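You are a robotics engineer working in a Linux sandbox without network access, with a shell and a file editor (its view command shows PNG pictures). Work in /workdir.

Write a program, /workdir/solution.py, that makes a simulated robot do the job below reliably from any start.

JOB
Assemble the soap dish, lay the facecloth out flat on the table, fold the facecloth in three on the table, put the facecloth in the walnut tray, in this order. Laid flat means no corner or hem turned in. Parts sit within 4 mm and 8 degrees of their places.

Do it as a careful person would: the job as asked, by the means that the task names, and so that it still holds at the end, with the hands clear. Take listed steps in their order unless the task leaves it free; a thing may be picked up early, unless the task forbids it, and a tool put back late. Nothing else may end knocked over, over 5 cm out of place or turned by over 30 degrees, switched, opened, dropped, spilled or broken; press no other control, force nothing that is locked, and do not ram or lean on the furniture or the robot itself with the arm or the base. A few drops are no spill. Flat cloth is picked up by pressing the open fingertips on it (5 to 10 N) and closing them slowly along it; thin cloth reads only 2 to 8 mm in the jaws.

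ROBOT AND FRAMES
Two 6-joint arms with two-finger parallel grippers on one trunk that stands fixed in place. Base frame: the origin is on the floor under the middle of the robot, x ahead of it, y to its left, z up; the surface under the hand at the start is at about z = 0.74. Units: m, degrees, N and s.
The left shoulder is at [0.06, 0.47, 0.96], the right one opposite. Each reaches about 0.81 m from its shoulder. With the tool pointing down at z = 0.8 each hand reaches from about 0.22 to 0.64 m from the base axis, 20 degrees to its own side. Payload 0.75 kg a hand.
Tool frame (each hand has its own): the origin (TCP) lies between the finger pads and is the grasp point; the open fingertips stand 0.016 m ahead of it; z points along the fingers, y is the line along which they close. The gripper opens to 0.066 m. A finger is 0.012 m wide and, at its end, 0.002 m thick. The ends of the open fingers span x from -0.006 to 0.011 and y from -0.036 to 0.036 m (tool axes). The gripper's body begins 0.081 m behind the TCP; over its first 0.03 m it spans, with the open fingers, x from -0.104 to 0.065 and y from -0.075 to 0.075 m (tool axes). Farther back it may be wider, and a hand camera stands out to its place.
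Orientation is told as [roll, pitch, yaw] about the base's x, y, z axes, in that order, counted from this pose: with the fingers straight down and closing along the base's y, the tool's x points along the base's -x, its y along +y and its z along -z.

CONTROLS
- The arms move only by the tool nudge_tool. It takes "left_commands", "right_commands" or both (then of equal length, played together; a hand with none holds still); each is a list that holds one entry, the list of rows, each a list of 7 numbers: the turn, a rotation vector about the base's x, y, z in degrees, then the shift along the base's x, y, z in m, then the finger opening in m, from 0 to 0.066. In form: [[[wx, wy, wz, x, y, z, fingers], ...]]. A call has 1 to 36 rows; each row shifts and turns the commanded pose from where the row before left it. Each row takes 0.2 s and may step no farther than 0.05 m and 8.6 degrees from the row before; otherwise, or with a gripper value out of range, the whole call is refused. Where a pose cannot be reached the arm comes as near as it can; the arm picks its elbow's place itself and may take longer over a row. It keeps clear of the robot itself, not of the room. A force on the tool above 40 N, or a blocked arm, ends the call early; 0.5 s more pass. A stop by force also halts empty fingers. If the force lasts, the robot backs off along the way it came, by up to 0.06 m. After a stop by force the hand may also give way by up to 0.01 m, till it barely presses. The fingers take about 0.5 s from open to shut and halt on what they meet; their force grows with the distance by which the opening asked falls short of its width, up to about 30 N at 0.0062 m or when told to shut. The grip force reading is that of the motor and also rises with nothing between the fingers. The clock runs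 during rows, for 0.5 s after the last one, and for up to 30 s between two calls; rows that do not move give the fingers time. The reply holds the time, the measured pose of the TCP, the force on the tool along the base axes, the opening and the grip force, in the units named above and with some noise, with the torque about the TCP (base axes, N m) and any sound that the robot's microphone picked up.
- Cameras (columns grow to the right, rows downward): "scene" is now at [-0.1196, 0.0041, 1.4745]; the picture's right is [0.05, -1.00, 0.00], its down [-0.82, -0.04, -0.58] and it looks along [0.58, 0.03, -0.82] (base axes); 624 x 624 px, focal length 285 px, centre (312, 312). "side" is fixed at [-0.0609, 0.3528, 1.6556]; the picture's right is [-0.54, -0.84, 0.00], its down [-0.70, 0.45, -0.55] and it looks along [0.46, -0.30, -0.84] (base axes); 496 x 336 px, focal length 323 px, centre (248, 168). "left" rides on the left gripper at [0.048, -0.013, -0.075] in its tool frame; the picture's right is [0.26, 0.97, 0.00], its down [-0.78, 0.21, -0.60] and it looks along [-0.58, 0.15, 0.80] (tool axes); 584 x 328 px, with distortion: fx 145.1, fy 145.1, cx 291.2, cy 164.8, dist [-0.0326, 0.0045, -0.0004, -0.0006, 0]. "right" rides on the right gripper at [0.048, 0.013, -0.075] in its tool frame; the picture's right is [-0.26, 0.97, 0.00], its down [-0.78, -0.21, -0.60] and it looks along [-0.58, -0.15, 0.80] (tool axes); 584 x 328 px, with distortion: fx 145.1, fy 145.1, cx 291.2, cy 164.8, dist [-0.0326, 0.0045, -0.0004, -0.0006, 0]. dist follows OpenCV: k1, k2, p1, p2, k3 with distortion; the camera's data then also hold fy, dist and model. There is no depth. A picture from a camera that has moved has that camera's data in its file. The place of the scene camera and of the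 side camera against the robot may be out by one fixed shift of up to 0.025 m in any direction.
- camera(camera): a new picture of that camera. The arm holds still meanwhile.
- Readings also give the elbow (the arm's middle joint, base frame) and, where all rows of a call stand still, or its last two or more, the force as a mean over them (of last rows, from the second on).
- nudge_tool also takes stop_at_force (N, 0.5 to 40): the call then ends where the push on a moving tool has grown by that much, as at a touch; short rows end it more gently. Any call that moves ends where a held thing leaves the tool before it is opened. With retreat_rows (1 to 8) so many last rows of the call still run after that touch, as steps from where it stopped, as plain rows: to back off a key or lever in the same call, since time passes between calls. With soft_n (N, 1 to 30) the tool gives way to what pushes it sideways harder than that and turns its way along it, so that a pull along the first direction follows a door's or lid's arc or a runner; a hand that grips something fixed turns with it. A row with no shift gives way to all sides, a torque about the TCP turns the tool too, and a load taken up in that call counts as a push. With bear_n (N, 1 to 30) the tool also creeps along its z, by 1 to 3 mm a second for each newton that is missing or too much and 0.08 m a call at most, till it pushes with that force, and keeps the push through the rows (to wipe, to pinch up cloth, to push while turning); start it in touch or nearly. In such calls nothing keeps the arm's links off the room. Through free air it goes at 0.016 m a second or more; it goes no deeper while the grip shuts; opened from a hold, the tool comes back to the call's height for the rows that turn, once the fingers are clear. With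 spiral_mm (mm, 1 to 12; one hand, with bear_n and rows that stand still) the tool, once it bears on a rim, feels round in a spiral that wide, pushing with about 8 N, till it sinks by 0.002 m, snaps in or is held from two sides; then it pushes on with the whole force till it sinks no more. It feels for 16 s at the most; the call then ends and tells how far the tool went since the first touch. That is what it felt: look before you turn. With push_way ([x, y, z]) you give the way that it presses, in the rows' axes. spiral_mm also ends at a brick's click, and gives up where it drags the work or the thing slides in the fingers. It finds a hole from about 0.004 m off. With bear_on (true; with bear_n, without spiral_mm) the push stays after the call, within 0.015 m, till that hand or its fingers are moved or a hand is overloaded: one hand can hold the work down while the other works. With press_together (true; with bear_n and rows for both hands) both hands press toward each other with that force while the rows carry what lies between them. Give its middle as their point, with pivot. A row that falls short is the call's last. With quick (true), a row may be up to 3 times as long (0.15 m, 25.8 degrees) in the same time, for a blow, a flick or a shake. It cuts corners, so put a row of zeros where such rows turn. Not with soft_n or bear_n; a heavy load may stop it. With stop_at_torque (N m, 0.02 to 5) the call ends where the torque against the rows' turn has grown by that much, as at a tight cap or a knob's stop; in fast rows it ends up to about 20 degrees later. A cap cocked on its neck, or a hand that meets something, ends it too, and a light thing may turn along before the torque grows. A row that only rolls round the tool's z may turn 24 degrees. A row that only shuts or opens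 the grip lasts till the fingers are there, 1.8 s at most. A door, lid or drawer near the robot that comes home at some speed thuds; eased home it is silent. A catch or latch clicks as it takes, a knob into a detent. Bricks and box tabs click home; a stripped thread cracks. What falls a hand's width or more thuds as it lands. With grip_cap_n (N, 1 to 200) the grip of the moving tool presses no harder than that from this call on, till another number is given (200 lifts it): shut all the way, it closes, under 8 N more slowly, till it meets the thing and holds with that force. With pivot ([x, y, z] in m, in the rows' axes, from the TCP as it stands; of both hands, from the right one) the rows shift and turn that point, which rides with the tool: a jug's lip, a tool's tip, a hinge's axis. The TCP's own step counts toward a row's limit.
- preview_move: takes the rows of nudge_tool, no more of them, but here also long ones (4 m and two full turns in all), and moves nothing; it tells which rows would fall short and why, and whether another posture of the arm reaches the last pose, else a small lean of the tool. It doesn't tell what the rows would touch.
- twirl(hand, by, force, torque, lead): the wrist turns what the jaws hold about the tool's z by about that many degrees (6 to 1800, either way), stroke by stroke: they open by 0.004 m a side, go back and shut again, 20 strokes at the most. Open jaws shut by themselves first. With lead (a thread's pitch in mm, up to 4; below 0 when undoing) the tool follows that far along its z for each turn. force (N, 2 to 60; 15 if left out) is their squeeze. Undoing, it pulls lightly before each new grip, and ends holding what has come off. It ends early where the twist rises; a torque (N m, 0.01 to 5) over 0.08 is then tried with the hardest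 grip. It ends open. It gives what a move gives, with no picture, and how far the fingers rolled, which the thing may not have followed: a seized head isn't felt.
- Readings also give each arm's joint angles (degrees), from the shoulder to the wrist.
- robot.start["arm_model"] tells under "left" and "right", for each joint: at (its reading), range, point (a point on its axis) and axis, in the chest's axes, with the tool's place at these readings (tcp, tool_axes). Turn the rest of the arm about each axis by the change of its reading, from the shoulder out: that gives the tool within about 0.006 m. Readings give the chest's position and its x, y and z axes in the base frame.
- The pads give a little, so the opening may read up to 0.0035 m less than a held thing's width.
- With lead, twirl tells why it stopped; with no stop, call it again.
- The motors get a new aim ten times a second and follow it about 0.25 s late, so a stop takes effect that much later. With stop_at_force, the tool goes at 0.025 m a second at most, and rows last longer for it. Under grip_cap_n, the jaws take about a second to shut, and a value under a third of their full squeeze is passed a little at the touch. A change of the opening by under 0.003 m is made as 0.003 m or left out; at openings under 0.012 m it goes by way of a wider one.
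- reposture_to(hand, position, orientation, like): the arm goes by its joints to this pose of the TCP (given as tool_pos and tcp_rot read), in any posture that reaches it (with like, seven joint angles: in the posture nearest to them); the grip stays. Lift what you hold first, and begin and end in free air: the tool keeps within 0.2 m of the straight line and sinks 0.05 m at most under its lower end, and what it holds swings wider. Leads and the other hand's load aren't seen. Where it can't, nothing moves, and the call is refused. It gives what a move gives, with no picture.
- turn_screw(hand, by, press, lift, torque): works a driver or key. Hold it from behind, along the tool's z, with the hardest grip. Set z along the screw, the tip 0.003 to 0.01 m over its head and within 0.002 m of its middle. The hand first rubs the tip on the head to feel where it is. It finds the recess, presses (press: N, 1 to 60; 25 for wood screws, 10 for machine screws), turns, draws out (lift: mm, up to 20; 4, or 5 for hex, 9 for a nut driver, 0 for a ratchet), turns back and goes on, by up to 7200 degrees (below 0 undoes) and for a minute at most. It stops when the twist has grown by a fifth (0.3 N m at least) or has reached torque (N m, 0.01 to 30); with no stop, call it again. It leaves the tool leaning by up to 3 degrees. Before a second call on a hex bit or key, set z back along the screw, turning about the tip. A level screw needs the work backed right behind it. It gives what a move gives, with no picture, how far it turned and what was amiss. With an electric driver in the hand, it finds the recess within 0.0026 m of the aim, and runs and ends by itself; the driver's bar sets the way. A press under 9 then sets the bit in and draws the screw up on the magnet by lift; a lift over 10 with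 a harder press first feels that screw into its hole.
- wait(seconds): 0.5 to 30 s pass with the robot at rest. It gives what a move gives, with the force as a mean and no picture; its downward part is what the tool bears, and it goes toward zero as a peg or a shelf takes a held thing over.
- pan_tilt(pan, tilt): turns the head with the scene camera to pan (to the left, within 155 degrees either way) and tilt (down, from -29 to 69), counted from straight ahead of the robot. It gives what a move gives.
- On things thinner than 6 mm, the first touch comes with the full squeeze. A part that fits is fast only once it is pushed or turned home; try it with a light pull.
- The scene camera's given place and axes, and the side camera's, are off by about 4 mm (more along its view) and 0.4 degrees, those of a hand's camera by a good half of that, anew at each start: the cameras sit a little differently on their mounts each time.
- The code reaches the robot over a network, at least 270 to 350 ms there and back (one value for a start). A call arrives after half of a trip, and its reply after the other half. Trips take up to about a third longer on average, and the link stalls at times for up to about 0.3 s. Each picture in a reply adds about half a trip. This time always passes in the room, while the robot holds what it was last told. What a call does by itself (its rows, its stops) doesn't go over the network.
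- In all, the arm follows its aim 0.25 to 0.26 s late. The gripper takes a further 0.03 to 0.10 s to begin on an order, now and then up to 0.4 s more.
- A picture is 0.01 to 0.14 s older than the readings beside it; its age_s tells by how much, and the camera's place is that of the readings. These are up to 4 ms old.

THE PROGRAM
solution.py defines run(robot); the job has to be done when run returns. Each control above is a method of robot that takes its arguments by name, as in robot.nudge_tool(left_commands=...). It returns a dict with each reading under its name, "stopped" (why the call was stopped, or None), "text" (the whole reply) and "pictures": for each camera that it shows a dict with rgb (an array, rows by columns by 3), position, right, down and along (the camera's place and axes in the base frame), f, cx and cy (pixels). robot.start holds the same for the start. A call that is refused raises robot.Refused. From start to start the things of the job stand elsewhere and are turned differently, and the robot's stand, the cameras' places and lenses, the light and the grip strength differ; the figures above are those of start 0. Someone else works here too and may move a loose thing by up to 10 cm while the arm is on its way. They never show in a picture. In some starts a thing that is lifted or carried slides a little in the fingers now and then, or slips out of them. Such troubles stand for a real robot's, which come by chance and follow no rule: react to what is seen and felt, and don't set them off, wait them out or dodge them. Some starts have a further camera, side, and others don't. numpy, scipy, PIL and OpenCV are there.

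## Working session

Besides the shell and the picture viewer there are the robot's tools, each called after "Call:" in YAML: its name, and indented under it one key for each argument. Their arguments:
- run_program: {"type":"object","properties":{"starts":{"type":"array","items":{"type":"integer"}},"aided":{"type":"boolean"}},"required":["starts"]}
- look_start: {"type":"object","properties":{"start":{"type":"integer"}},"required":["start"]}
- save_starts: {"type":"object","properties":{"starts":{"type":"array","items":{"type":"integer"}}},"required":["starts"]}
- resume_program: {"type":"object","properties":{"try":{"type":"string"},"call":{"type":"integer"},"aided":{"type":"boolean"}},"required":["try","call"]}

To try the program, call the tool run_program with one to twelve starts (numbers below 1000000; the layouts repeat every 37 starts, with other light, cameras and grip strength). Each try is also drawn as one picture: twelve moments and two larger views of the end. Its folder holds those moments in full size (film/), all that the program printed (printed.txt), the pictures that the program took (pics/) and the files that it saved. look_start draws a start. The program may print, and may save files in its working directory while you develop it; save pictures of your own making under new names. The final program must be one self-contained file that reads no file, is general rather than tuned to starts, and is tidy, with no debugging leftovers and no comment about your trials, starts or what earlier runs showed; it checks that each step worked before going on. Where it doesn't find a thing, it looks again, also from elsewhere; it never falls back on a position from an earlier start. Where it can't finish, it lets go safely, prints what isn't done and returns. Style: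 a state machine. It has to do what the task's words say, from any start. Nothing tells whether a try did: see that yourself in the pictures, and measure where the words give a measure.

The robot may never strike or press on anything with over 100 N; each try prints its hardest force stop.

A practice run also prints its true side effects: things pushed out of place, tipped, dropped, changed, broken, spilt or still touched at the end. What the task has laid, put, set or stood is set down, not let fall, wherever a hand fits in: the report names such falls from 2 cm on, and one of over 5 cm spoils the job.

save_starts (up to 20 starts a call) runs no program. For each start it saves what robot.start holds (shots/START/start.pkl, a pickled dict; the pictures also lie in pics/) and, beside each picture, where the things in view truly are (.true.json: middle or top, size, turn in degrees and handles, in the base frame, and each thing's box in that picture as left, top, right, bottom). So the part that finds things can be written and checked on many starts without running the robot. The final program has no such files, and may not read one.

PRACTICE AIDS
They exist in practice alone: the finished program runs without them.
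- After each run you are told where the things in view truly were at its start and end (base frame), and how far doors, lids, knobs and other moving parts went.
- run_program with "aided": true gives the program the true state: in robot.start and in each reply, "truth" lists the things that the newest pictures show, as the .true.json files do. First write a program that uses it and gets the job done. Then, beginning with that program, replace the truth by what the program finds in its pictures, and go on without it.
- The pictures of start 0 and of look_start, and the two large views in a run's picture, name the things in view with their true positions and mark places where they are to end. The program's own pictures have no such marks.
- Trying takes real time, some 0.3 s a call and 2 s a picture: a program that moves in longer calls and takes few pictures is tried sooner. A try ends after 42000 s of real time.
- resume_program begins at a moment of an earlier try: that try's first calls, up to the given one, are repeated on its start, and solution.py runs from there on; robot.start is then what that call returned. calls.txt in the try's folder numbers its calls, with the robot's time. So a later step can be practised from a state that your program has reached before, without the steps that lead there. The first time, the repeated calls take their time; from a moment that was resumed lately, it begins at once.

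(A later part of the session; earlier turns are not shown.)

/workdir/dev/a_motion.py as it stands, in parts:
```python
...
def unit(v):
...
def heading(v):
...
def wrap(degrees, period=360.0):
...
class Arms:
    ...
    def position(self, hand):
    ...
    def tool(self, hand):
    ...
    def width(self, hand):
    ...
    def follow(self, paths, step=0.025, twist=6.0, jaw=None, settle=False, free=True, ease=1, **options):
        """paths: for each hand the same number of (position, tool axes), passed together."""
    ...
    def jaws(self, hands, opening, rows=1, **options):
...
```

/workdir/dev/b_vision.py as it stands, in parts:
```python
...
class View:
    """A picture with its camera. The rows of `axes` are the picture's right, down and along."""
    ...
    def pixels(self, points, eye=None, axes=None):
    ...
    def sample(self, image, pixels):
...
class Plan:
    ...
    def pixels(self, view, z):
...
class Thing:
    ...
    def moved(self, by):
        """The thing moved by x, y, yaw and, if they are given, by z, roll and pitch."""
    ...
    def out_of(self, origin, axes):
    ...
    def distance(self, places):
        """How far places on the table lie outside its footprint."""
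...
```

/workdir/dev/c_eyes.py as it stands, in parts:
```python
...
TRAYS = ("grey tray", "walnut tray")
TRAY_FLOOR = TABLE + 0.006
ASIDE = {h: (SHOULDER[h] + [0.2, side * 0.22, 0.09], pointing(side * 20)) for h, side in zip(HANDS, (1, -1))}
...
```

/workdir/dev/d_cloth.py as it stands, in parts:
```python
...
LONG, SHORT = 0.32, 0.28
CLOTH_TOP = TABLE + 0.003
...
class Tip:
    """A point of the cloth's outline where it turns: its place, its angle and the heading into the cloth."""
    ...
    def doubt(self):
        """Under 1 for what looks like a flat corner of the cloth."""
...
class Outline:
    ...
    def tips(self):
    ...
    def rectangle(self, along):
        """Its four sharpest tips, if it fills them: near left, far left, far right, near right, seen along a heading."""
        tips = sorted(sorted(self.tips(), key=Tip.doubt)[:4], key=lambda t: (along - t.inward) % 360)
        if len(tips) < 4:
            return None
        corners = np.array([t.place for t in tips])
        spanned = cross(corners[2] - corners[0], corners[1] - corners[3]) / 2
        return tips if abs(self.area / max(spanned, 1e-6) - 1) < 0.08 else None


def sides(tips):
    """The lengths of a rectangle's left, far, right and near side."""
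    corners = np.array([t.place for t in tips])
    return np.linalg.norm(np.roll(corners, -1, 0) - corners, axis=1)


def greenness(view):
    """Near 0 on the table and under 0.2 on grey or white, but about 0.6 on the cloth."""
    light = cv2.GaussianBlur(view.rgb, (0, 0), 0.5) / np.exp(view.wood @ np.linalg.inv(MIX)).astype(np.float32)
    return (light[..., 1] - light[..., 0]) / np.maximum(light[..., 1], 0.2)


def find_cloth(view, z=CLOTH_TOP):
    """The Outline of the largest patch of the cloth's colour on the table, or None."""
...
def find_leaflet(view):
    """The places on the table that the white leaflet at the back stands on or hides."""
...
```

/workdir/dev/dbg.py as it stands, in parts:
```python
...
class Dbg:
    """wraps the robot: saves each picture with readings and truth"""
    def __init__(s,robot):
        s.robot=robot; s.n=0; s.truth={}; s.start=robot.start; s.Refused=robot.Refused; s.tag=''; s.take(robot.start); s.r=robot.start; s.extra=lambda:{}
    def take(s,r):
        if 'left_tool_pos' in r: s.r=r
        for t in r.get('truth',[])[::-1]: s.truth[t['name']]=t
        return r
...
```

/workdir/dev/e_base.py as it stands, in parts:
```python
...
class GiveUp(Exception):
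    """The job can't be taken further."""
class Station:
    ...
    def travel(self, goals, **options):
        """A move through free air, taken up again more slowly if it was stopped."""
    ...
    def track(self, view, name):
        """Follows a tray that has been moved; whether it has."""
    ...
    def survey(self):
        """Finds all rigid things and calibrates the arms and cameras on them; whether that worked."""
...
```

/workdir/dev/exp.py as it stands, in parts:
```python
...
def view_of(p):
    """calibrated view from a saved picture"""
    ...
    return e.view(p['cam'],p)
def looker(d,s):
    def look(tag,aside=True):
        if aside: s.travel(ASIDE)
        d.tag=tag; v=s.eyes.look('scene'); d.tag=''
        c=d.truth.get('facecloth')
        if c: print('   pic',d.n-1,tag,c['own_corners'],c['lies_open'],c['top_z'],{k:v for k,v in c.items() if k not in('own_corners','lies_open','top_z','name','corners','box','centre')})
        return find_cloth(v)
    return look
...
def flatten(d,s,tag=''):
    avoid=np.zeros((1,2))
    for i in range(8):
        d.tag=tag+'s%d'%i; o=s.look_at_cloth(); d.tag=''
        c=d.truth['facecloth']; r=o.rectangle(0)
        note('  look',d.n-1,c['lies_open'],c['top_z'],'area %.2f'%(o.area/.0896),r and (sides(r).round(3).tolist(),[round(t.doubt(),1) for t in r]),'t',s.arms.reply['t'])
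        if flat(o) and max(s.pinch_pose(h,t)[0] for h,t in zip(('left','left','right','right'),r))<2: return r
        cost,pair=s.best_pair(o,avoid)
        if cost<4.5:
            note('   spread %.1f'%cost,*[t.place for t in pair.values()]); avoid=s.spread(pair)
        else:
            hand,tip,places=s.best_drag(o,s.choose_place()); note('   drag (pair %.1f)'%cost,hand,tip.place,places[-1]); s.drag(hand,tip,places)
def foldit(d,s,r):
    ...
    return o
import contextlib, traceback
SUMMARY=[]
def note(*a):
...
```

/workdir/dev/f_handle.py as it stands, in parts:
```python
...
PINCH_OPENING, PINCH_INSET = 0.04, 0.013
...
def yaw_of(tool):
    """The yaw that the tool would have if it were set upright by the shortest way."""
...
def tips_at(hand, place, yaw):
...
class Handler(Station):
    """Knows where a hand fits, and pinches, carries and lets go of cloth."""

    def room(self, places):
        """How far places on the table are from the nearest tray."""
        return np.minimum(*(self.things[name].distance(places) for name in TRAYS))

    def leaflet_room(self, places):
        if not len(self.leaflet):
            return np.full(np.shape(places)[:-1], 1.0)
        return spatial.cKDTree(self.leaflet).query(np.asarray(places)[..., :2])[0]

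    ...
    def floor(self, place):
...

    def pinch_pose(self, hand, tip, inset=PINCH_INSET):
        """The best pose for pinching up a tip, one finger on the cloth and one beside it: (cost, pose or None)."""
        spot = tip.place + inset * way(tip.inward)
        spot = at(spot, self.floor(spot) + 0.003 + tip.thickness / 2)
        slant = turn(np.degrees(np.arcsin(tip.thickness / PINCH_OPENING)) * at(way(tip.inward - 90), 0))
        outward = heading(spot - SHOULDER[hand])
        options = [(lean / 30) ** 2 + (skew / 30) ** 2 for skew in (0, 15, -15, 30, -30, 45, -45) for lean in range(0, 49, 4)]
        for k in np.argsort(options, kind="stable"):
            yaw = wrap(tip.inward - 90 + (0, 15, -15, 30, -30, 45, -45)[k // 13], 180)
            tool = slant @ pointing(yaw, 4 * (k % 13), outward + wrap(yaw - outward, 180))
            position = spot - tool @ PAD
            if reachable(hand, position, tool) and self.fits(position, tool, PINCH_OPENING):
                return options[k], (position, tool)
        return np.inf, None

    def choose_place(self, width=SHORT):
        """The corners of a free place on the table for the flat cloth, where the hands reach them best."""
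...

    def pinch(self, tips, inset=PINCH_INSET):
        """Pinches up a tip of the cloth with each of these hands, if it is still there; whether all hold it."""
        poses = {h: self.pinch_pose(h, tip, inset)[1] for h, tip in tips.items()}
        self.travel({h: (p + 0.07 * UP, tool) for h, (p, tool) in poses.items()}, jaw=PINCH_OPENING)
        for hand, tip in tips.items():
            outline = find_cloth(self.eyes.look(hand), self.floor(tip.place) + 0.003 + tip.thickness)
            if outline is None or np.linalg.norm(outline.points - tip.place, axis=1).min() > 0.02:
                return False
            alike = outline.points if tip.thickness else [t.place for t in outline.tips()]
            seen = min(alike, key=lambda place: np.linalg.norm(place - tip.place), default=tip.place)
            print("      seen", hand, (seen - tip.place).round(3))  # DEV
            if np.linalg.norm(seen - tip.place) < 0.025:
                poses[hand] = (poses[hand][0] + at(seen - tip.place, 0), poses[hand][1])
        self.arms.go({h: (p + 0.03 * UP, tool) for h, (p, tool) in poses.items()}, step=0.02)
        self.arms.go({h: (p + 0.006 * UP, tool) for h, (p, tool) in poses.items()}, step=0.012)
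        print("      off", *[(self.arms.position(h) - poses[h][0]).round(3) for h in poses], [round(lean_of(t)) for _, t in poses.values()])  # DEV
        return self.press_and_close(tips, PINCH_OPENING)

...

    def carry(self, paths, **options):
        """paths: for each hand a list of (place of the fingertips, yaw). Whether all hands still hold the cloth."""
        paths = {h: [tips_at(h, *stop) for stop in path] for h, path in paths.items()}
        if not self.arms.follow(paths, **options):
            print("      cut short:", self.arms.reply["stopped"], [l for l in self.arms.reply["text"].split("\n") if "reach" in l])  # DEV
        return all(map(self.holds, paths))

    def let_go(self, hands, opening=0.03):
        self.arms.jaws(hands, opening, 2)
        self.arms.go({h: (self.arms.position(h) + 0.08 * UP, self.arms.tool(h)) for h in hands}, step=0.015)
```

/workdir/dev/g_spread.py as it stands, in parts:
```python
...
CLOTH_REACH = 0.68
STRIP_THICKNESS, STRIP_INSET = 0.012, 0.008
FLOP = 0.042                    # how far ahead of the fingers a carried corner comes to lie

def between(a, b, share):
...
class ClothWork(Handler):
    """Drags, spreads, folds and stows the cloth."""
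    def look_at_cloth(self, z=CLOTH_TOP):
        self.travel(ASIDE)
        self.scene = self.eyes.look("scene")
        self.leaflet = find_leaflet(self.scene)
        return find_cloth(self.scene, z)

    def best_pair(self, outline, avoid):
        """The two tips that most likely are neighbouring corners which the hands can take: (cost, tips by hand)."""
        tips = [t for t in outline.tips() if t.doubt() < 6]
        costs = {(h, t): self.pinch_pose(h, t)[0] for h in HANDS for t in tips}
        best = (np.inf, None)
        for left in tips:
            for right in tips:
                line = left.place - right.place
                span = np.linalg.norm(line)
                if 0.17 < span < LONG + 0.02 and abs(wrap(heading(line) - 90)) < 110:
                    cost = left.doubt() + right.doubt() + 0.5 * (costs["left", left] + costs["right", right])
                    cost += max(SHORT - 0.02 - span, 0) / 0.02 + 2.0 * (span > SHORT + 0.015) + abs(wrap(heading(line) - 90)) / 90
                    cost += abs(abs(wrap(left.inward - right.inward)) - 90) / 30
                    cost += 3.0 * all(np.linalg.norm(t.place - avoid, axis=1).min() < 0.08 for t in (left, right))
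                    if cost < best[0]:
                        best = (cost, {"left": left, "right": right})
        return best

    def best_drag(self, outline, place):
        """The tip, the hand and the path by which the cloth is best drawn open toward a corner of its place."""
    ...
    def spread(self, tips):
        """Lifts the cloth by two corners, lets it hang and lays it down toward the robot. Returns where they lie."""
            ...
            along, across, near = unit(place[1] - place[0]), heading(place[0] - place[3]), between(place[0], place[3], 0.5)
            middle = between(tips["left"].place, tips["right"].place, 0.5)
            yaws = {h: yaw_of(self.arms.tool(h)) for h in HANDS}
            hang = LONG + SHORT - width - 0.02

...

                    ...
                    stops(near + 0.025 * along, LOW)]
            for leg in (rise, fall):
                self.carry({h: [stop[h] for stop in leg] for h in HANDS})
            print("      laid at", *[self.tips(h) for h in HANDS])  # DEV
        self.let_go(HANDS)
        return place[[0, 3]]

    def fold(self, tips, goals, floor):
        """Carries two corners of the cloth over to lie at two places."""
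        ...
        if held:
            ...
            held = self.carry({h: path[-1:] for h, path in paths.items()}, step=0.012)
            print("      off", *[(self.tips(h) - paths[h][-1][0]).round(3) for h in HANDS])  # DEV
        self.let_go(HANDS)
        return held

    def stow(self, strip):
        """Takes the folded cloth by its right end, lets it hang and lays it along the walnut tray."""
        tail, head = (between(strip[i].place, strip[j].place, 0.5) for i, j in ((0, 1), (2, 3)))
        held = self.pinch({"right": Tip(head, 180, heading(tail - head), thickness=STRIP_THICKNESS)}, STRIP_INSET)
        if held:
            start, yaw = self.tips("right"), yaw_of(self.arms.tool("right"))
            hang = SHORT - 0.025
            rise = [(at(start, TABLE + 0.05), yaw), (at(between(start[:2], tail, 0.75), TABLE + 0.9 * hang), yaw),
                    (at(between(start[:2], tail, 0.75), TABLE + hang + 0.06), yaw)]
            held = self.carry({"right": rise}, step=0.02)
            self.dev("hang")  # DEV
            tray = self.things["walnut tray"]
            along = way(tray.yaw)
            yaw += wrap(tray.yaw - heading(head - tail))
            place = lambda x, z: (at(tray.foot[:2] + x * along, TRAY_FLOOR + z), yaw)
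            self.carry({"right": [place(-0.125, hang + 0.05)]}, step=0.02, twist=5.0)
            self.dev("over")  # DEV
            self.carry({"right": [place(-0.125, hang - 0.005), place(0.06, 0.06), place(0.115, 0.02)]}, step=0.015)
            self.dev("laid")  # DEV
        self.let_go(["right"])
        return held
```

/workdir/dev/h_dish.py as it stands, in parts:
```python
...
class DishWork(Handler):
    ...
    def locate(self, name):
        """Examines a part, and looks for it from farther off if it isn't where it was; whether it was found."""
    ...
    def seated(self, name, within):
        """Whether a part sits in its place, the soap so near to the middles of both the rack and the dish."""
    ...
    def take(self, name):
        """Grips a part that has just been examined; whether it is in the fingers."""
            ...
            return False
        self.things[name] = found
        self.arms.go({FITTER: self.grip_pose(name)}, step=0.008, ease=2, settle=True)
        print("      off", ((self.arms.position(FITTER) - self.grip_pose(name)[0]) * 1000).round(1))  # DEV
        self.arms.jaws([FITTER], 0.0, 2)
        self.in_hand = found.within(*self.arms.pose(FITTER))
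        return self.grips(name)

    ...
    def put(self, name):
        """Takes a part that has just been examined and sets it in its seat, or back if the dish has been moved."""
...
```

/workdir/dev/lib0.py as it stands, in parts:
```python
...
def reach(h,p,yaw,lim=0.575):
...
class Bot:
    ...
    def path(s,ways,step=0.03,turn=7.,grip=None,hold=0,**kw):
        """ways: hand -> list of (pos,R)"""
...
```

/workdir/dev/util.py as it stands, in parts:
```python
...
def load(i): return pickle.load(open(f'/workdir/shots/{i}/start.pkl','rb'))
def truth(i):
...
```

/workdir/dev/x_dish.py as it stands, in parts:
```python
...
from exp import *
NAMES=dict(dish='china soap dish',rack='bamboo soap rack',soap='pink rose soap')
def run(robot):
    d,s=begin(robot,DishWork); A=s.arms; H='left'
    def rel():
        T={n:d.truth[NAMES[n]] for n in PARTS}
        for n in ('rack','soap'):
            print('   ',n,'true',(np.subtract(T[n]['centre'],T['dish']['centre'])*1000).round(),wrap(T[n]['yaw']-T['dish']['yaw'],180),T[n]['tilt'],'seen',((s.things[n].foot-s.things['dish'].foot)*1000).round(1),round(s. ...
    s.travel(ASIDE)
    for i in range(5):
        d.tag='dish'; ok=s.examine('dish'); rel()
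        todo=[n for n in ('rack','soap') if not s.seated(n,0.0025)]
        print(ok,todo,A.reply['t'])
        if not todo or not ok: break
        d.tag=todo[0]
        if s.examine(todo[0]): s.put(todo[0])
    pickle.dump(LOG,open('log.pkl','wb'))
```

View /workdir/view/s.png

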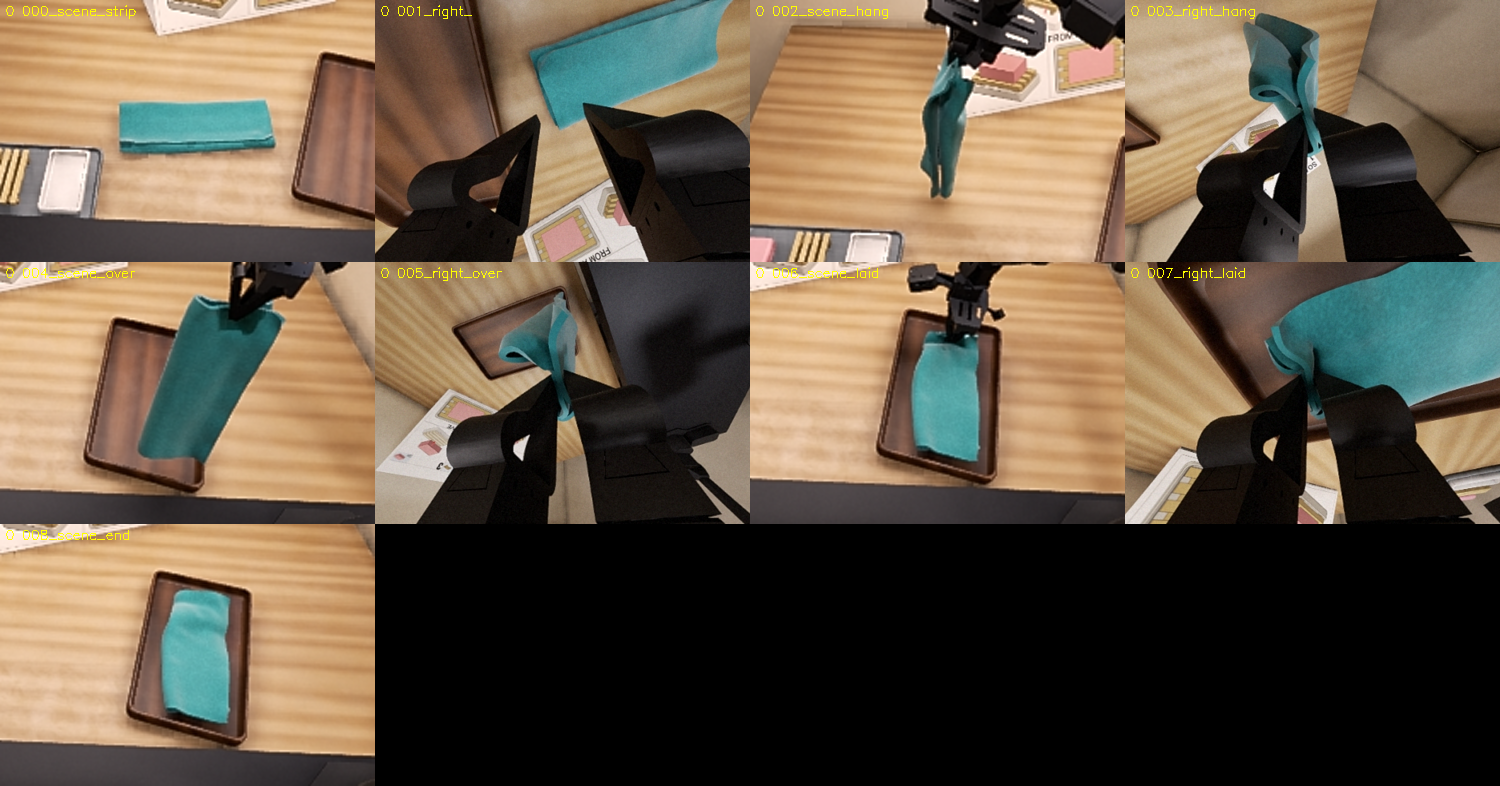

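View /workdir/runs/032_start0/film.png

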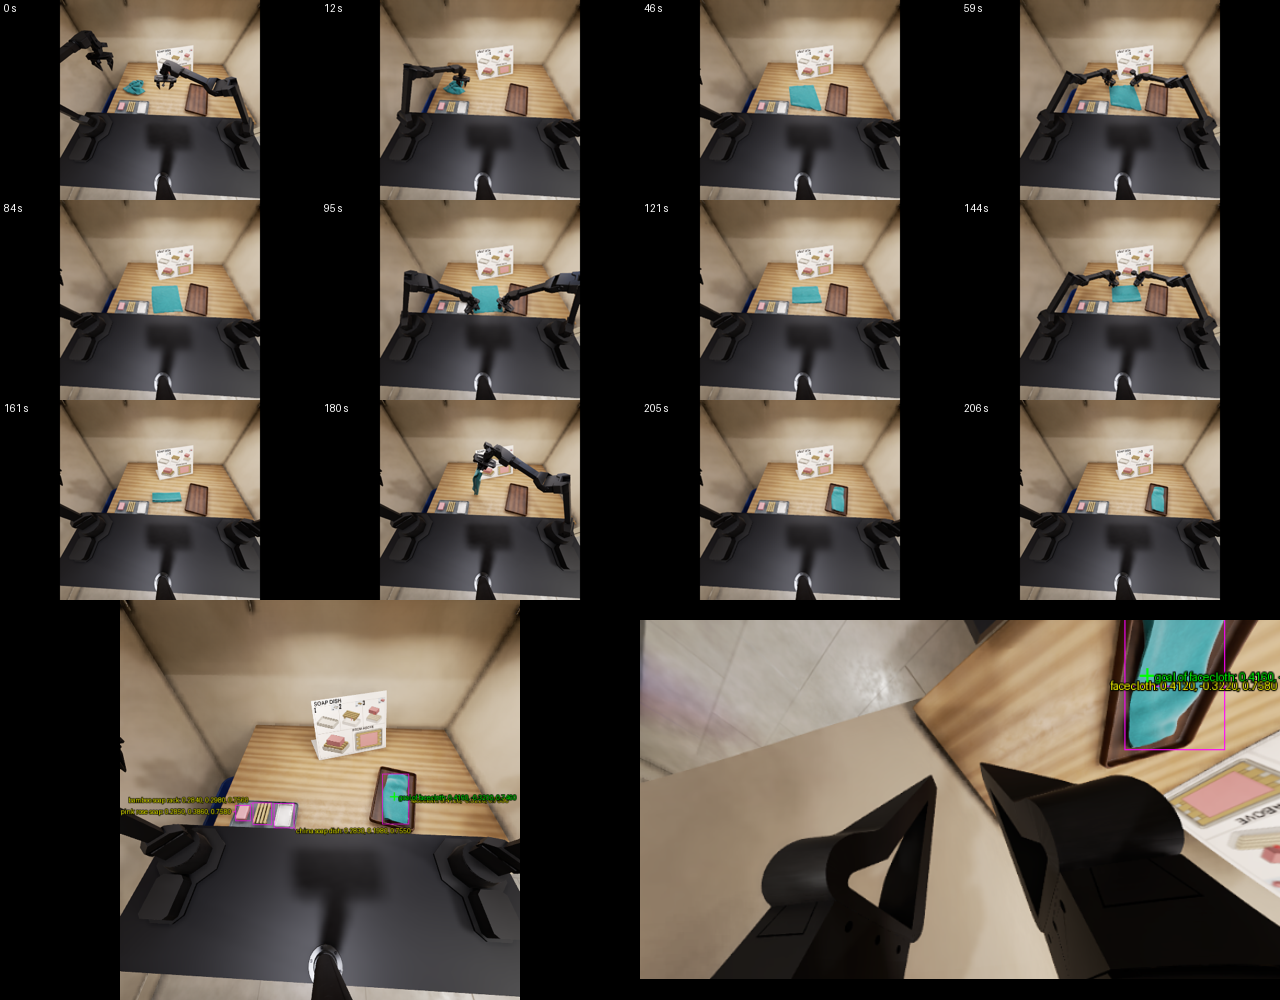

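```bash
cd /workdir; cat > /tmp/c.py <<'E'
import sys,glob; sys.path.insert(0,'/workdir/dev')
from t_out import *
for d in sorted(glob.glob('/workdir/runs/031_*')):
    f=sorted(glob.glob(d+'/p*scene*.pkl'))[-3]
    p=pickle.load(open(f,'rb')); v=view_of(p); o=find_cloth(v); r=o.rectangle(0)
    s=ClothWork.__new__(ClothWork); s.things=p['things']; s.leaflet=find_leaflet(v)
    xs=np.arange(0.15,0.3,0.002); out=[]
    for y in (0.1,-0.1,-0.25):
        c=v.sample(v.shades,v.pixels(np.c_[xs,xs*0+y,xs*0+.743])[None])[0][:,0]
        out.append(round(xs[np.argmax(c>4.6)],3))
    print(d[-8:],v.eye,out,'\n  seen',np.array([t.place for t in r]).ravel(),'\n  plan',s.choose_place().ravel(),[round(s.pinch_pose(h,t)[0],2) for h,t in zip(('left','left','right','right'),r)])
for i in range(37):
    try: st=load(i)
    except Exception: continue
    v=View(st['pictures']['scene']); xs=np.arange(0.15,0.3,0.002)
    c=v.sample(v.shades,v.pixels(np.c_[xs,xs*0-0.1,xs*0+.743])[None])[0][:,0]
    print(i,round(xs[np.argmax(c>4.6)],3),end='; ')
E
python3 /tmp/c.py | sed 's/np.float64//g'
```

```text
1_start0 [-0.126  0.018  1.468] [(0.224), (0.226), (0.23)] 
  seen [ 0.239  0.092  0.562  0.143  0.591 -0.134  0.268 -0.169] 
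  plan [ 0.263  0.116  0.582  0.133  0.597 -0.146  0.278 -0.163] [0.02, 0.16, 0.44, 0.0]
1_start1 [-0.138  0.01   1.46 ] [(0.218), (0.216), (0.218)] 
  seen [ 0.257  0.046  0.574  0.111  0.613 -0.16   0.3   -0.222] 
  plan [ 0.26   0.053  0.576  0.103  0.62  -0.173  0.304 -0.223] [0.0, 0.44, 0.44, 0.0]
1_start2 [-0.138  0.011  1.449] [(0.218), (0.218), (0.234)] 
  seen [ 0.255  0.141  0.582  0.143  0.583 -0.135  0.255 -0.134] 
  plan [ 0.26  0.14  0.58  0.14  0.58 -0.14  0.26 -0.14] [0.0, 0.28, 0.28, 0.0]
1_start4 [-0.111 -0.011  1.468] [(0.23), (0.224), (0.224)] 
  seen [ 0.232  0.128  0.556  0.118  0.553 -0.159  0.22  -0.145] 
  plan [ 0.26   0.125  0.58   0.125  0.58  -0.155  0.26  -0.155] [0.02, 0.16, 0.02, 0.32]
1_start6 [-0.127 -0.019  1.472] [(0.218), (0.216), (0.216)] 
  seen [ 0.261  0.007  0.587  0.033  0.616 -0.246  0.29  -0.267] 
  plan [ 0.261 -0.002  0.579  0.031  0.609 -0.248  0.291 -0.281] [0.0, 1.78, 0.07, 0.0]
1_start8 [-0.098 -0.006  1.475] [(0.224), (0.22), (0.22)] 
  seen [ 0.256 -0.009  0.564  0.087  0.629 -0.181  0.321 -0.26 ] 
  plan [ 0.26   0.038  0.576  0.088  0.62  -0.188  0.304 -0.238] [0.0, 0.44, 0.64, 0.27]
0 0.234; 1 0.226; 2 0.238; 3 0.228; 4 0.21; 5 0.234; 6 0.222; 7 0.234; 8 0.206; 9 0.216; 10 0.242; 11 0.234; 12 0.216; 13 0.23; 14 0.224; 15 0.22; 16 0.218; 17 0.216; 18 0.164; 19 0.208; 20 0.19; 21 0.21; 22 0.218; 23 0.228; 24 0.218; 25 0.238; 26 0.216; 27 0.238; 28 0.232; 29 0.222; 30 0.23; 31 0.234; 32 0.23; 33 0.2; 34 0.222; 35 0.22; 36 0.236; 
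```

```bash
cd /workdir; python3 - <<'E'
p='dev/e_base.py'; s=open(p).read()
s=s.replace('''                self.things[name] = found
                return True
        return False

    def tour''','''                found = found.moved([0, 0, 180 * (found.axes[:, 0] @ known.axes[:, 0] < 0)])
                for other, thing in self.things.items():
                    if other == name or known.distance(thing.foot) < 0:
                        self.things[other] = thing.within(known.foot, known.axes).out_of(found.foot, found.axes)
                return True
        return False

    def tour''')
open(p,'w').write(s)

p='dev/f_handle.py'; s=open(p).read()
a=s.index('    def pinch(self, tips'); b=s.index('        self.arms.go({h: (p + 0.03 * UP')
s=s[:a]+'''    def seen_from_hand(self, hand, tip):
        """Where the hand's camera shows a tip of the cloth, or None if it has gone."""
        outline = find_cloth(self.eyes.look(hand), self.floor(tip.place) + 0.003 + tip.thickness)
        if outline is None:
            return None
        alike = [t.place for t in outline.tips() if not tip.thickness]
        for places, within in ((alike, 0.025), (outline.points if tip.doubt() > 2 else [], 0.015)):
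            seen = min(places, key=lambda place: np.linalg.norm(place - tip.place), default=None)
            if seen is not None and np.linalg.norm(seen - tip.place) < within:
                return seen
        return None

    def pinch(self, tips):
        """Pinches up a tip of the cloth with each of these hands, if it is still there; whether all hold it."""
        poses = {h: self.pinch_pose(h, tip)[1] for h, tip in tips.items()}
        if None in poses.values() or not self.travel({h: (p + 0.07 * UP, tool) for h, (p, tool) in poses.items()}, jaw=PINCH_OPENING):
            return False
        for hand, tip in tips.items():
            seen = self.seen_from_hand(hand, tip)
            print("      seen", hand, None if seen is None else (seen - tip.place).round(3))  # DEV
            if seen is not None:
                poses[hand] = (poses[hand][0] + at(seen - tip.place, 0), poses[hand][1])
            elif np.linalg.norm(tip.place - self.missed) > 0.01:
                self.missed = tip.place
                return False
'''+s[b:]
s=s.replace("def pinch_pose(self, hand, tip, inset=PINCH_INSET):","def pinch_pose(self, hand, tip):").replace("spot = tip.place + inset * way(tip.inward)","spot = tip.place + (PINCH_INSET - 0.4 * tip.thickness) * way(tip.inward)")
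a=s.index('    def carry(self'); 
s=s[:a]+'''    def carry(self, paths, **options):
        """paths: for each hand a list of (place of the fingertips, yaw). Whether all hands still hold the cloth.

        After a stop, hands that still hold it go on to the paths' ends."""
        paths = {h: [tips_at(h, *stop) for stop in path] for h, path in paths.items()}
        for _ in range(3):
            if self.arms.follow(paths, **options) or not any(map(self.holds, paths)):
                break
            print("      cut short:", self.arms.reply["stopped"], [l for l in self.arms.reply["text"].split("\\n") if "reach" in l])  # DEV
            paths = {h: path[-1:] for h, path in paths.items()}
        print("      carried", self.arms.reply["stopped"], [self.arms.width(h) for h in paths], *[(self.arms.position(h) - paths[h][-1][0]).round(3) for h in paths])  # DEV
        return all(map(self.holds, paths))

    def let_go(self, hands, opening=0.03):
        self.arms.jaws(hands, opening, 2)
        self.arms.go({h: (self.arms.position(h) + max(TABLE + 0.1 - self.tips(h)[2], 0.0) * UP, self.arms.tool(h))
                      for h in hands}, step=0.015)
'''
s=s.replace('''    """Knows where a hand fits, and pinches, carries and lets go of cloth."""
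''','''    """Knows where a hand fits, and pinches, carries and lets go of cloth."""
    missed = np.zeros(2)        # the last tip that a hand's camera didn't show
''')
open(p,'w').write(s)

p='dev/g_spread.py'; s=open(p).read()
s=s.replace('''        self.scene = self.eyes.look("scene")
        self.leaflet = find_leaflet(self.scene)
        return find_cloth(self.scene, z)''','''        scene = self.eyes.look("scene")
        self.leaflet = find_leaflet(scene)
        for name in TRAYS:
            self.track(scene, name)
        return find_cloth(scene, z)''')
s=s.replace("cost += max(SHORT - 0.02 - span, 0) / 0.02 + 2.0 * (span > SHORT + 0.015) + abs(wrap(heading(line) - 90)) / 90",
 "cost += max(SHORT - 0.02 - span, 0) / 0.02 + abs(wrap(heading(line) - 90)) / 90\n                    cost += (span > SHORT + 0.015) * (6.0 if outline.area > 0.88 * LONG * SHORT else 2.0)")
s=s.replace('''            middle = between(tips["left"].place, tips["right"].place, 0.5)
''','''            if way(tips["left"].inward) @ way(heading(line) - 90) < 0:
                near = near + 0.025 * along
            middle = between(tips["left"].place, tips["right"].place, 0.5)
''')
s=s.replace('''            for leg in (rise, fall):
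                self.carry({h: [stop[h] for stop in leg] for h in HANDS})
            print("      laid at", *[self.tips(h) for h in HANDS])  # DEV
''','''            for leg in (rise, fall):
                if any(map(self.holds, HANDS)):
                    self.carry({h: [stop[h] for stop in leg] for h in HANDS})
''')
s=s.replace('''            print("      off", *[(self.tips(h) - paths[h][-1][0]).round(3) for h in HANDS])  # DEV
''','')
a=s.index('    def stow(self')
s=s[:a]+'''    def stow(self, strip):
        """Takes the folded cloth by one end, lets it hang and lays it along the walnut tray, the same side up."""
        ends = [between(strip[i].place, strip[j].place, 0.5) for i, j in ((0, 1), (2, 3))]
        options = [(Tip(head, 180, heading(tail - head), thickness=STRIP_THICKNESS), tail) for head, tail in (ends, ends[::-1])]
        head, tail = min(options, key=lambda o: self.pinch_pose("right", o[0])[0] + abs(wrap(o[0].inward - 135)) / 45)
        if self.pinch({"right": head}):
            start, yaw = self.tips("right"), yaw_of(self.arms.tool("right"))
            above = between(start[:2], tail, 0.75)
            rise = [(at(start, TABLE + 0.05), yaw), (at(above, TABLE + 0.9 * HANG), yaw), (at(above, TABLE + HANG + 0.06), yaw)]
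            if self.carry({"right": rise}, step=0.02):
                self.lay_in_tray(yaw - head.inward)
        self.let_go(["right"])

    def lay_in_tray(self, skew):
        """skew: the yaw of the hand less the heading in which the strip lay from it."""
        for _ in range(3):
            tray, yaw = self.things["walnut tray"], yaw_of(self.arms.tool("right"))
            over, *down = [(at(tray.foot[:2] + along * way(tray.yaw), TRAY_FLOOR + up), wrap(tray.yaw + 180 + skew))
                           for along, up in ((-0.12, HANG + 0.05), (-0.12, HANG - 0.005), (0.07, 0.06), (0.13, 0.018))]
            halfway = (between(self.tips("right"), over[0], 0.5), between(yaw, over[1], 0.5))
            if not self.carry({"right": [halfway, over]}, step=0.02, twist=5.0):
                return
            if not self.track(self.eyes.look("scene"), "walnut tray"):
                break
        self.carry({"right": down}, step=0.015)
'''
s=s.replace("STRIP_THICKNESS, STRIP_INSET = 0.012, 0.008\n","STRIP_THICKNESS, HANG = 0.012, SHORT - 0.025\n")
open(p,'w').write(s)

p='dev/d_cloth.py'; s=open(p).read()
print(s[s.index('def sides'):s.index('def greenness')])
E
cat > dev/i_job.py <<'E'
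from h_dish import *  # JOIN

# ---------------------------------------------------------------- the job as a state machine

CORNER_HANDS = ("left", "left", "right", "right")


def measures(tips, lengths, widths):
    """Whether a rectangle's left and right side lie in one range, and its far and near side in another."""
    return bool(tips) and all(low < side < high for side, (low, high) in zip(sides(tips), (lengths, widths) * 2))


class Job(DishWork, ClothWork):
    """Each state looks first, acts on what it sees and returns the name of the next state."""
    VISITS = {"explore": 6, "assemble": 16, "flatten": 36, "fold_near": 8, "fold_far": 8, "put_away": 8, "check": 10}

    def __init__(self, robot):
        super().__init__(robot)
        self.visits = dict.fromkeys(self.VISITS, 0)
        self.to_do = ["assemble the soap dish", "lay the facecloth flat", "fold it in three", "put it in the walnut tray"]
        self.done = 0
        self.soap_tries = self.spreads = 0
        self.last_held = np.zeros((1, 2))

    def run(self, state="explore"):
        while state != "finished":
            self.visits[state] += 1
            if self.visits[state] > self.VISITS[state]:
                raise GiveUp("too many attempts to " + state.replace("_", " "))
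            state = getattr(self, state)()

    def explore(self):
        return "assemble" if self.survey() else "explore"

    def misplaced_part(self):
        within = 0.003 + 0.0003 * min(self.soap_tries // 2, 3)
        return next((name for name in ("rack", "soap") if not self.seated(name, within)), None)

    def assemble(self):
        if not self.locate("dish"):
            return "explore"
        name = self.misplaced_part()
        if name is None:
            self.done = max(self.done, 1)
            return "flatten"
        self.soap_tries += name == "soap"
        if not self.locate(name):
            return "explore"
        self.put(name)
        return "assemble"

    def lies_flat(self, outline, tips):
        slack = 0.004 * min(max(self.spreads - 2, 0), 2)
        return (measures(tips, (LONG - 0.005 - slack, LONG + 0.025), (SHORT - 0.013 - slack, SHORT + 0.015))
                and max(tip.doubt() for tip in tips) < 1.5 and self.room(outline.points).min() > 0)

    def flatten(self):
        outline = self.look_at_cloth()
        if outline is None:
            return "flatten"
        self.corners = outline.rectangle(0)
        if self.lies_flat(outline, self.corners) and all(self.pinch_pose(*c)[0] < 4 for c in zip(CORNER_HANDS, self.corners)):
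            self.done = 2
            return "fold_near"
        self.done = 1
        cost, pair = self.best_pair(outline, self.last_held)
        if cost < 5:
            print("   spread %.1f" % cost, *[t.place for t in pair.values()])  # DEV
            self.spreads += 1
            self.last_held = self.spread(pair)
        else:
            drag = self.best_drag(outline, self.choose_place())
            if drag is None:
                raise GiveUp("the facecloth is out of reach")
            print("   drag (pair %.1f)" % cost, drag[0], drag[1].place, drag[2][-1])  # DEV
            self.drag(*drag)
        return "flatten"

    def fold_near(self):
        near_left, far_left, far_right, near_right = self.corners
        self.fold({"left": near_left, "right": near_right}, {"left": far_left, "right": far_right}, 0.645, TABLE + 0.006)
        return "fold_far"

    def fold_far(self):
        outline = self.look_at_cloth()
        corners = outline and outline.rectangle(0)
        if not measures(corners, (0.6 * LONG, 0.73 * LONG), (SHORT - 0.02, SHORT + 0.02)):
            return "flatten"
        near_left, far_left, far_right, near_right = corners
        self.fold({"left": far_left, "right": far_right}, {"left": near_left, "right": near_right}, 0.965, TABLE + 0.014)
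        return "put_away"

    def put_away(self):
        outline = self.look_at_cloth(TABLE + STRIP_THICKNESS)
        strip = outline and outline.rectangle(0)
        if not measures(strip, (0.28 * LONG, 0.42 * LONG), (SHORT - 0.02, SHORT + 0.025)):
            return "fold_far"
        self.done = 3
        self.stow(strip)
        return "check"

    def check(self):
        outline = self.look_at_cloth(TRAY_FLOOR + STRIP_THICKNESS)
        if outline is None:
            return "flatten"
        (length, width), along = outline.extent()
        if not (SHORT - 0.04 < length < SHORT + 0.03 and width < 0.46 * LONG and outline.area > 0.27 * LONG * SHORT):
            return "flatten"
        if self.things["walnut tray"].distance(outline.points).max() > -0.004:
            self.stow(outline.box())
            return "check"
        self.done = 4
        return "finished"


def run(robot):
    job = Job(robot)
    job.run()
E
```

```text
def sides(tips):
    """The lengths of a rectangle's left, far, right and near side."""
    corners = np.array([t.place for t in tips])
    return np.linalg.norm(np.roll(corners, -1, 0) - corners, axis=1)
```

```bash
cd /workdir; python3 - <<'E'
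p='dev/d_cloth.py'; s=open(p).read()
s=s.replace('''        return tips if abs(self.area / max(spanned, 1e-6) - 1) < 0.08 else None
''','''        return tips if abs(self.area / max(spanned, 1e-6) - 1) < 0.08 else None

    def strip(self):
        """The middles of both ends of the smallest box round it, and that box's length and width."""
        a, b, c, d = cv2.boxPoints(cv2.minAreaRect(np.float32(self.points * 1000))).astype(float) / 1000
        ends = max(((a + b) / 2, (c + d) / 2), ((b + c) / 2, (d + a) / 2), key=lambda e: np.linalg.norm(e[0] - e[1]))
        return ends, *sorted((np.linalg.norm(a - b), np.linalg.norm(b - c)), reverse=True)
''')
open(p,'w').write(s)
p='dev/g_spread.py'; s=open(p).read()
s=s.replace('''    def stow(self, strip):''','''    def stow(self, ends):''').replace('''        ends = [between(strip[i].place, strip[j].place, 0.5) for i, j in ((0, 1), (2, 3))]
''','')
a=s.index('    def fold(self'); b=s.index('    def stow(self')
s=s[:a]+'''    def fold(self, taken, opposite, share, floor):
        """Carries a left and a right corner a share of the way to the opposite ones and lays them on a floor."""
        if self.pinch(dict(zip(HANDS, taken))):
            goals = [between(start.place, end.place, share) for start, end in zip(taken, opposite)]
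            paths = {}
            for hand, tip, goal, other in zip(HANDS, taken, goals, goals[::-1]):
                start, yaw = self.tips(hand)[:2], yaw_of(self.arms.tool(hand))
                end = goal + PINCH_INSET * unit(other - goal) - FLOP * unit(goal - tip.place)
                paths[hand] = [(at(between(start, end, part), floor + z), yaw)
                               for part, z in ((0.1, 0.035), (0.5, 0.08), (0.8, 0.04), (1.0, 0.012))]
            self.carry({h: path[:-1] for h, path in paths.items()}, step=0.02)
            self.carry({h: path[-1:] for h, path in paths.items()}, step=0.012)
        self.let_go(HANDS)

'''+s[b:]
open(p,'w').write(s)
E
cat > dev/i_job.py <<'E'
from h_dish import *  # JOIN

# ---------------------------------------------------------------- the job as a state machine

STEPS = ("assemble the soap dish", "lay the facecloth flat", "fold it in three", "put it in the walnut tray")
CORNER_HANDS = ("left", "left", "right", "right")


def measures(corners, lengths, widths):
    """Whether a rectangle's left and right side lie in one range, and its far and near side in another."""
    return bool(corners) and all(low < side < high for side, (low, high) in zip(sides(corners), (lengths, widths) * 2))


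class Job(DishWork, ClothWork):
    """Each state looks whether the step before it worked, acts on what it sees and names the next state."""
    MOST_VISITS = {"explore": 6, "assemble": 18, "flatten": 40, "fold_near": 8, "fold_far": 12, "put_away": 10, "check": 10}

    def __init__(self, robot):
        super().__init__(robot)
        self.visits = dict.fromkeys(self.MOST_VISITS, 0)
        self.assembled = False
        self.cloth_steps = 0
        self.soap_tries = self.spreads = 0
        self.corners = None
        self.doubtful = np.zeros((1, 2))        # corners by which the cloth is better not lifted next

    def left_to_do(self):
        return STEPS[:not self.assembled] + STEPS[1 + self.cloth_steps:]

    def run(self, state="explore"):
        while state != "finished":
            self.visits[state] += 1
            if self.visits[state] > self.MOST_VISITS[state]:
                raise GiveUp("too many attempts to " + state.replace("_", " "))
            state = getattr(self, state)()

    def explore(self):
        return "assemble" if self.survey() else "explore"

    def assemble(self):
        if not self.locate("dish"):
            return "explore"
        within = 0.0038 if self.assembled else 0.003 + 0.0003 * min(self.soap_tries // 2, 3)
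        name = next((name for name in ("rack", "soap") if not self.seated(name, within)), None)
        self.assembled = name is None
        if self.assembled:
            self.travel(ASIDE)
            return "finished" if self.cloth_steps == 3 else "flatten"
        self.soap_tries += name == "soap"
        if not self.locate(name):
            return "explore"
        self.put(name)
        return "assemble"

    def lies_flat(self, outline):
        """Whether the cloth has four sharp corners and its full size, on the bare table and within reach."""
        slack = 0.004 * np.clip(self.spreads - 2, 0, 2)
        return (measures(self.corners, (LONG - 0.005 - slack, LONG + 0.025), (SHORT - 0.013 - slack, SHORT + 0.015))
                and max(tip.doubt() for tip in self.corners) < 1.5 and self.room(outline.points).min() > 0
                and all(self.pinch_pose(hand, tip)[0] < 4 for hand, tip in zip(CORNER_HANDS, self.corners)))

    def flatten(self):
        self.cloth_steps = 0
        outline = self.look_at_cloth()
        if outline is None:
            return "flatten"
        self.corners = outline.rectangle(0)
        if self.lies_flat(outline):
            self.cloth_steps = 1
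            return "fold_near"
        cost, pair = self.best_pair(outline, self.doubtful)
        if cost < 5:
            print("   spread %.1f" % cost, *[t.place for t in pair.values()])  # DEV
            self.spreads += 1
            self.doubtful = self.spread(pair)
            return "flatten"
        drag = self.best_drag(outline, self.choose_place())
        if drag is None:
            raise GiveUp("the facecloth is out of reach")
        print("   drag (pair %.1f)" % cost, drag[0], drag[1].place, drag[2][-1])  # DEV
        self.drag(*drag)
        return "flatten"

    def fold_near(self):
        near_left, far_left, far_right, near_right = self.corners
        self.fold((near_left, near_right), (far_left, far_right), 0.645, TABLE + 0.006)
        return "fold_far"

    def fold_far(self):
        outline = self.look_at_cloth()
        corners = outline and outline.rectangle(0)
        if not corners:
            return "flatten"
        near_left, far_left, far_right, near_right = corners
        if not measures(corners, (0.6 * LONG, 0.73 * LONG), (SHORT - 0.02, SHORT + 0.02)):
            self.doubtful = np.array([near_left.place, near_right.place])
            return "flatten"
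        self.fold((far_left, far_right), (near_left, near_right), 0.965, TABLE + 0.014)
        return "put_away"

    def put_away(self):
        outline = self.look_at_cloth(TABLE + STRIP_THICKNESS)
        if outline is None or not outline.folded_in_three():
            return "fold_far"
        self.cloth_steps = 2
        self.stow(outline.strip()[0])
        return "check"

    def check(self):
        outline = self.look_at_cloth(TRAY_FLOOR + STRIP_THICKNESS)
        if outline is None or not outline.folded_in_three(0.015):
            return "flatten"
        if self.things["walnut tray"].distance(outline.points).max() > -0.002:
            self.stow(outline.strip()[0])
            return "check"
        self.cloth_steps = 3
        return "assemble"
E
python3 - <<'E'
p='/workdir/dev/d_cloth.py'; s=open(p).read()
s=s.replace('''np.linalg.norm(b - c)), reverse=True)
''','''np.linalg.norm(b - c)), reverse=True)

    def folded_in_three(self, slack=0.0):
        _, length, width = self.strip()
        return (abs(length - SHORT - 0.005) < 0.022 + slack and 0.3 * LONG < width < 0.42 * LONG + slack
                and self.area > (0.82 - 4 * slack) * length * width)
''')
open(p,'w').write(s)
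p='/workdir/dev/exp.py'; s=open(p).read()
s=s.replace('from h_dish import *','from i_job import *')
a=s.index('def looker'); b=s.index('import contextlib')
s=s[:a]+s[b:]
s+='''
NAMES=dict(dish='china soap dish',rack='bamboo soap rack',soap='pink rose soap')
class DevJob(Job):
    def run(self,state='explore'):
        d=self.arms.robot
        while state!='finished':
            self.visits[state]+=1
            if self.visits[state]>self.MOST_VISITS[state]: raise GiveUp(state)
            d.tag=state; self.info=''; print('==',state,'pic',d.n,'call',d.calls,'t',self.arms.reply['t'])
            n=d.n; self.acts=''; nxt=getattr(self,state)()
            note('%s p%d c%d %s%s'%(state,n,d.calls,self.info,self.acts)); state=nxt
    def look_at_cloth(self,z=CLOTH_TOP):
        o=super().look_at_cloth(z); d=self.arms.robot; c=d.truth.get('facecloth',{})
        if o is not None:
            r=o.rectangle(0); _,l,w=o.strip()
            self.info='open %s a%.2f '%(c.get('lies_open'),o.area/.0896)+(str((sides(r)*1000).round().astype(int))+' d%.1f'%max(t.doubt() for t in r) if r and o.area>.04 else 'box %.3f %.3f fill %.2f'%(l,w,o.area/l/w))
            if d.tag=='check': self.info+=' in %.3f'%self.things['walnut tray'].distance(o.points).max()
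            print('  ',self.info,c.get('own_corners'))
        return o
    def spread(self,p): self.acts+=' spread'; return super().spread(p)
    def drag(self,h,*a): self.acts+=' drag '+h; return super().drag(h,*a)
    def put(self,n): self.acts+=' put '+n; return super().put(n)
    def pinch(self,t):
        ok=super().pinch(t)
        if not ok: self.acts+=' NOPINCH'
        return ok
    def carry(self,p,**k):
        ok=super().carry(p,**k)
        if not ok: self.acts+=' LOST'
        return ok
    def track(self,v,n):
        ok=super().track(v,n)
        if ok: self.acts+=' MOVED '+n
        return ok
'''
open(p,'w').write(s)
p='/workdir/dev/dbg.py'; s=open(p).read()
s=s.replace("s.robot=robot; s.n=0;","s.robot=robot; s.n=0; s.calls=-1;").replace("    def take(s,r):\n","    def take(s,r):\n        s.calls+=1\n")
open(p,'w').write(s)
E
cat > solution.py <<'E'
import sys; sys.path.insert(0,'/workdir/dev')
from exp import *
@quiet
def run(robot):
    d=Dbg(robot); s=DevJob(d)
    d.extra=lambda:dict(mounts=s.eyes.mounts,given=s.eyes.given_mounts,offsets=s.arms.offsets,things=dict(s.things),friction=s.arms.friction)
    s.run()
E
```

```text
(no output)
```

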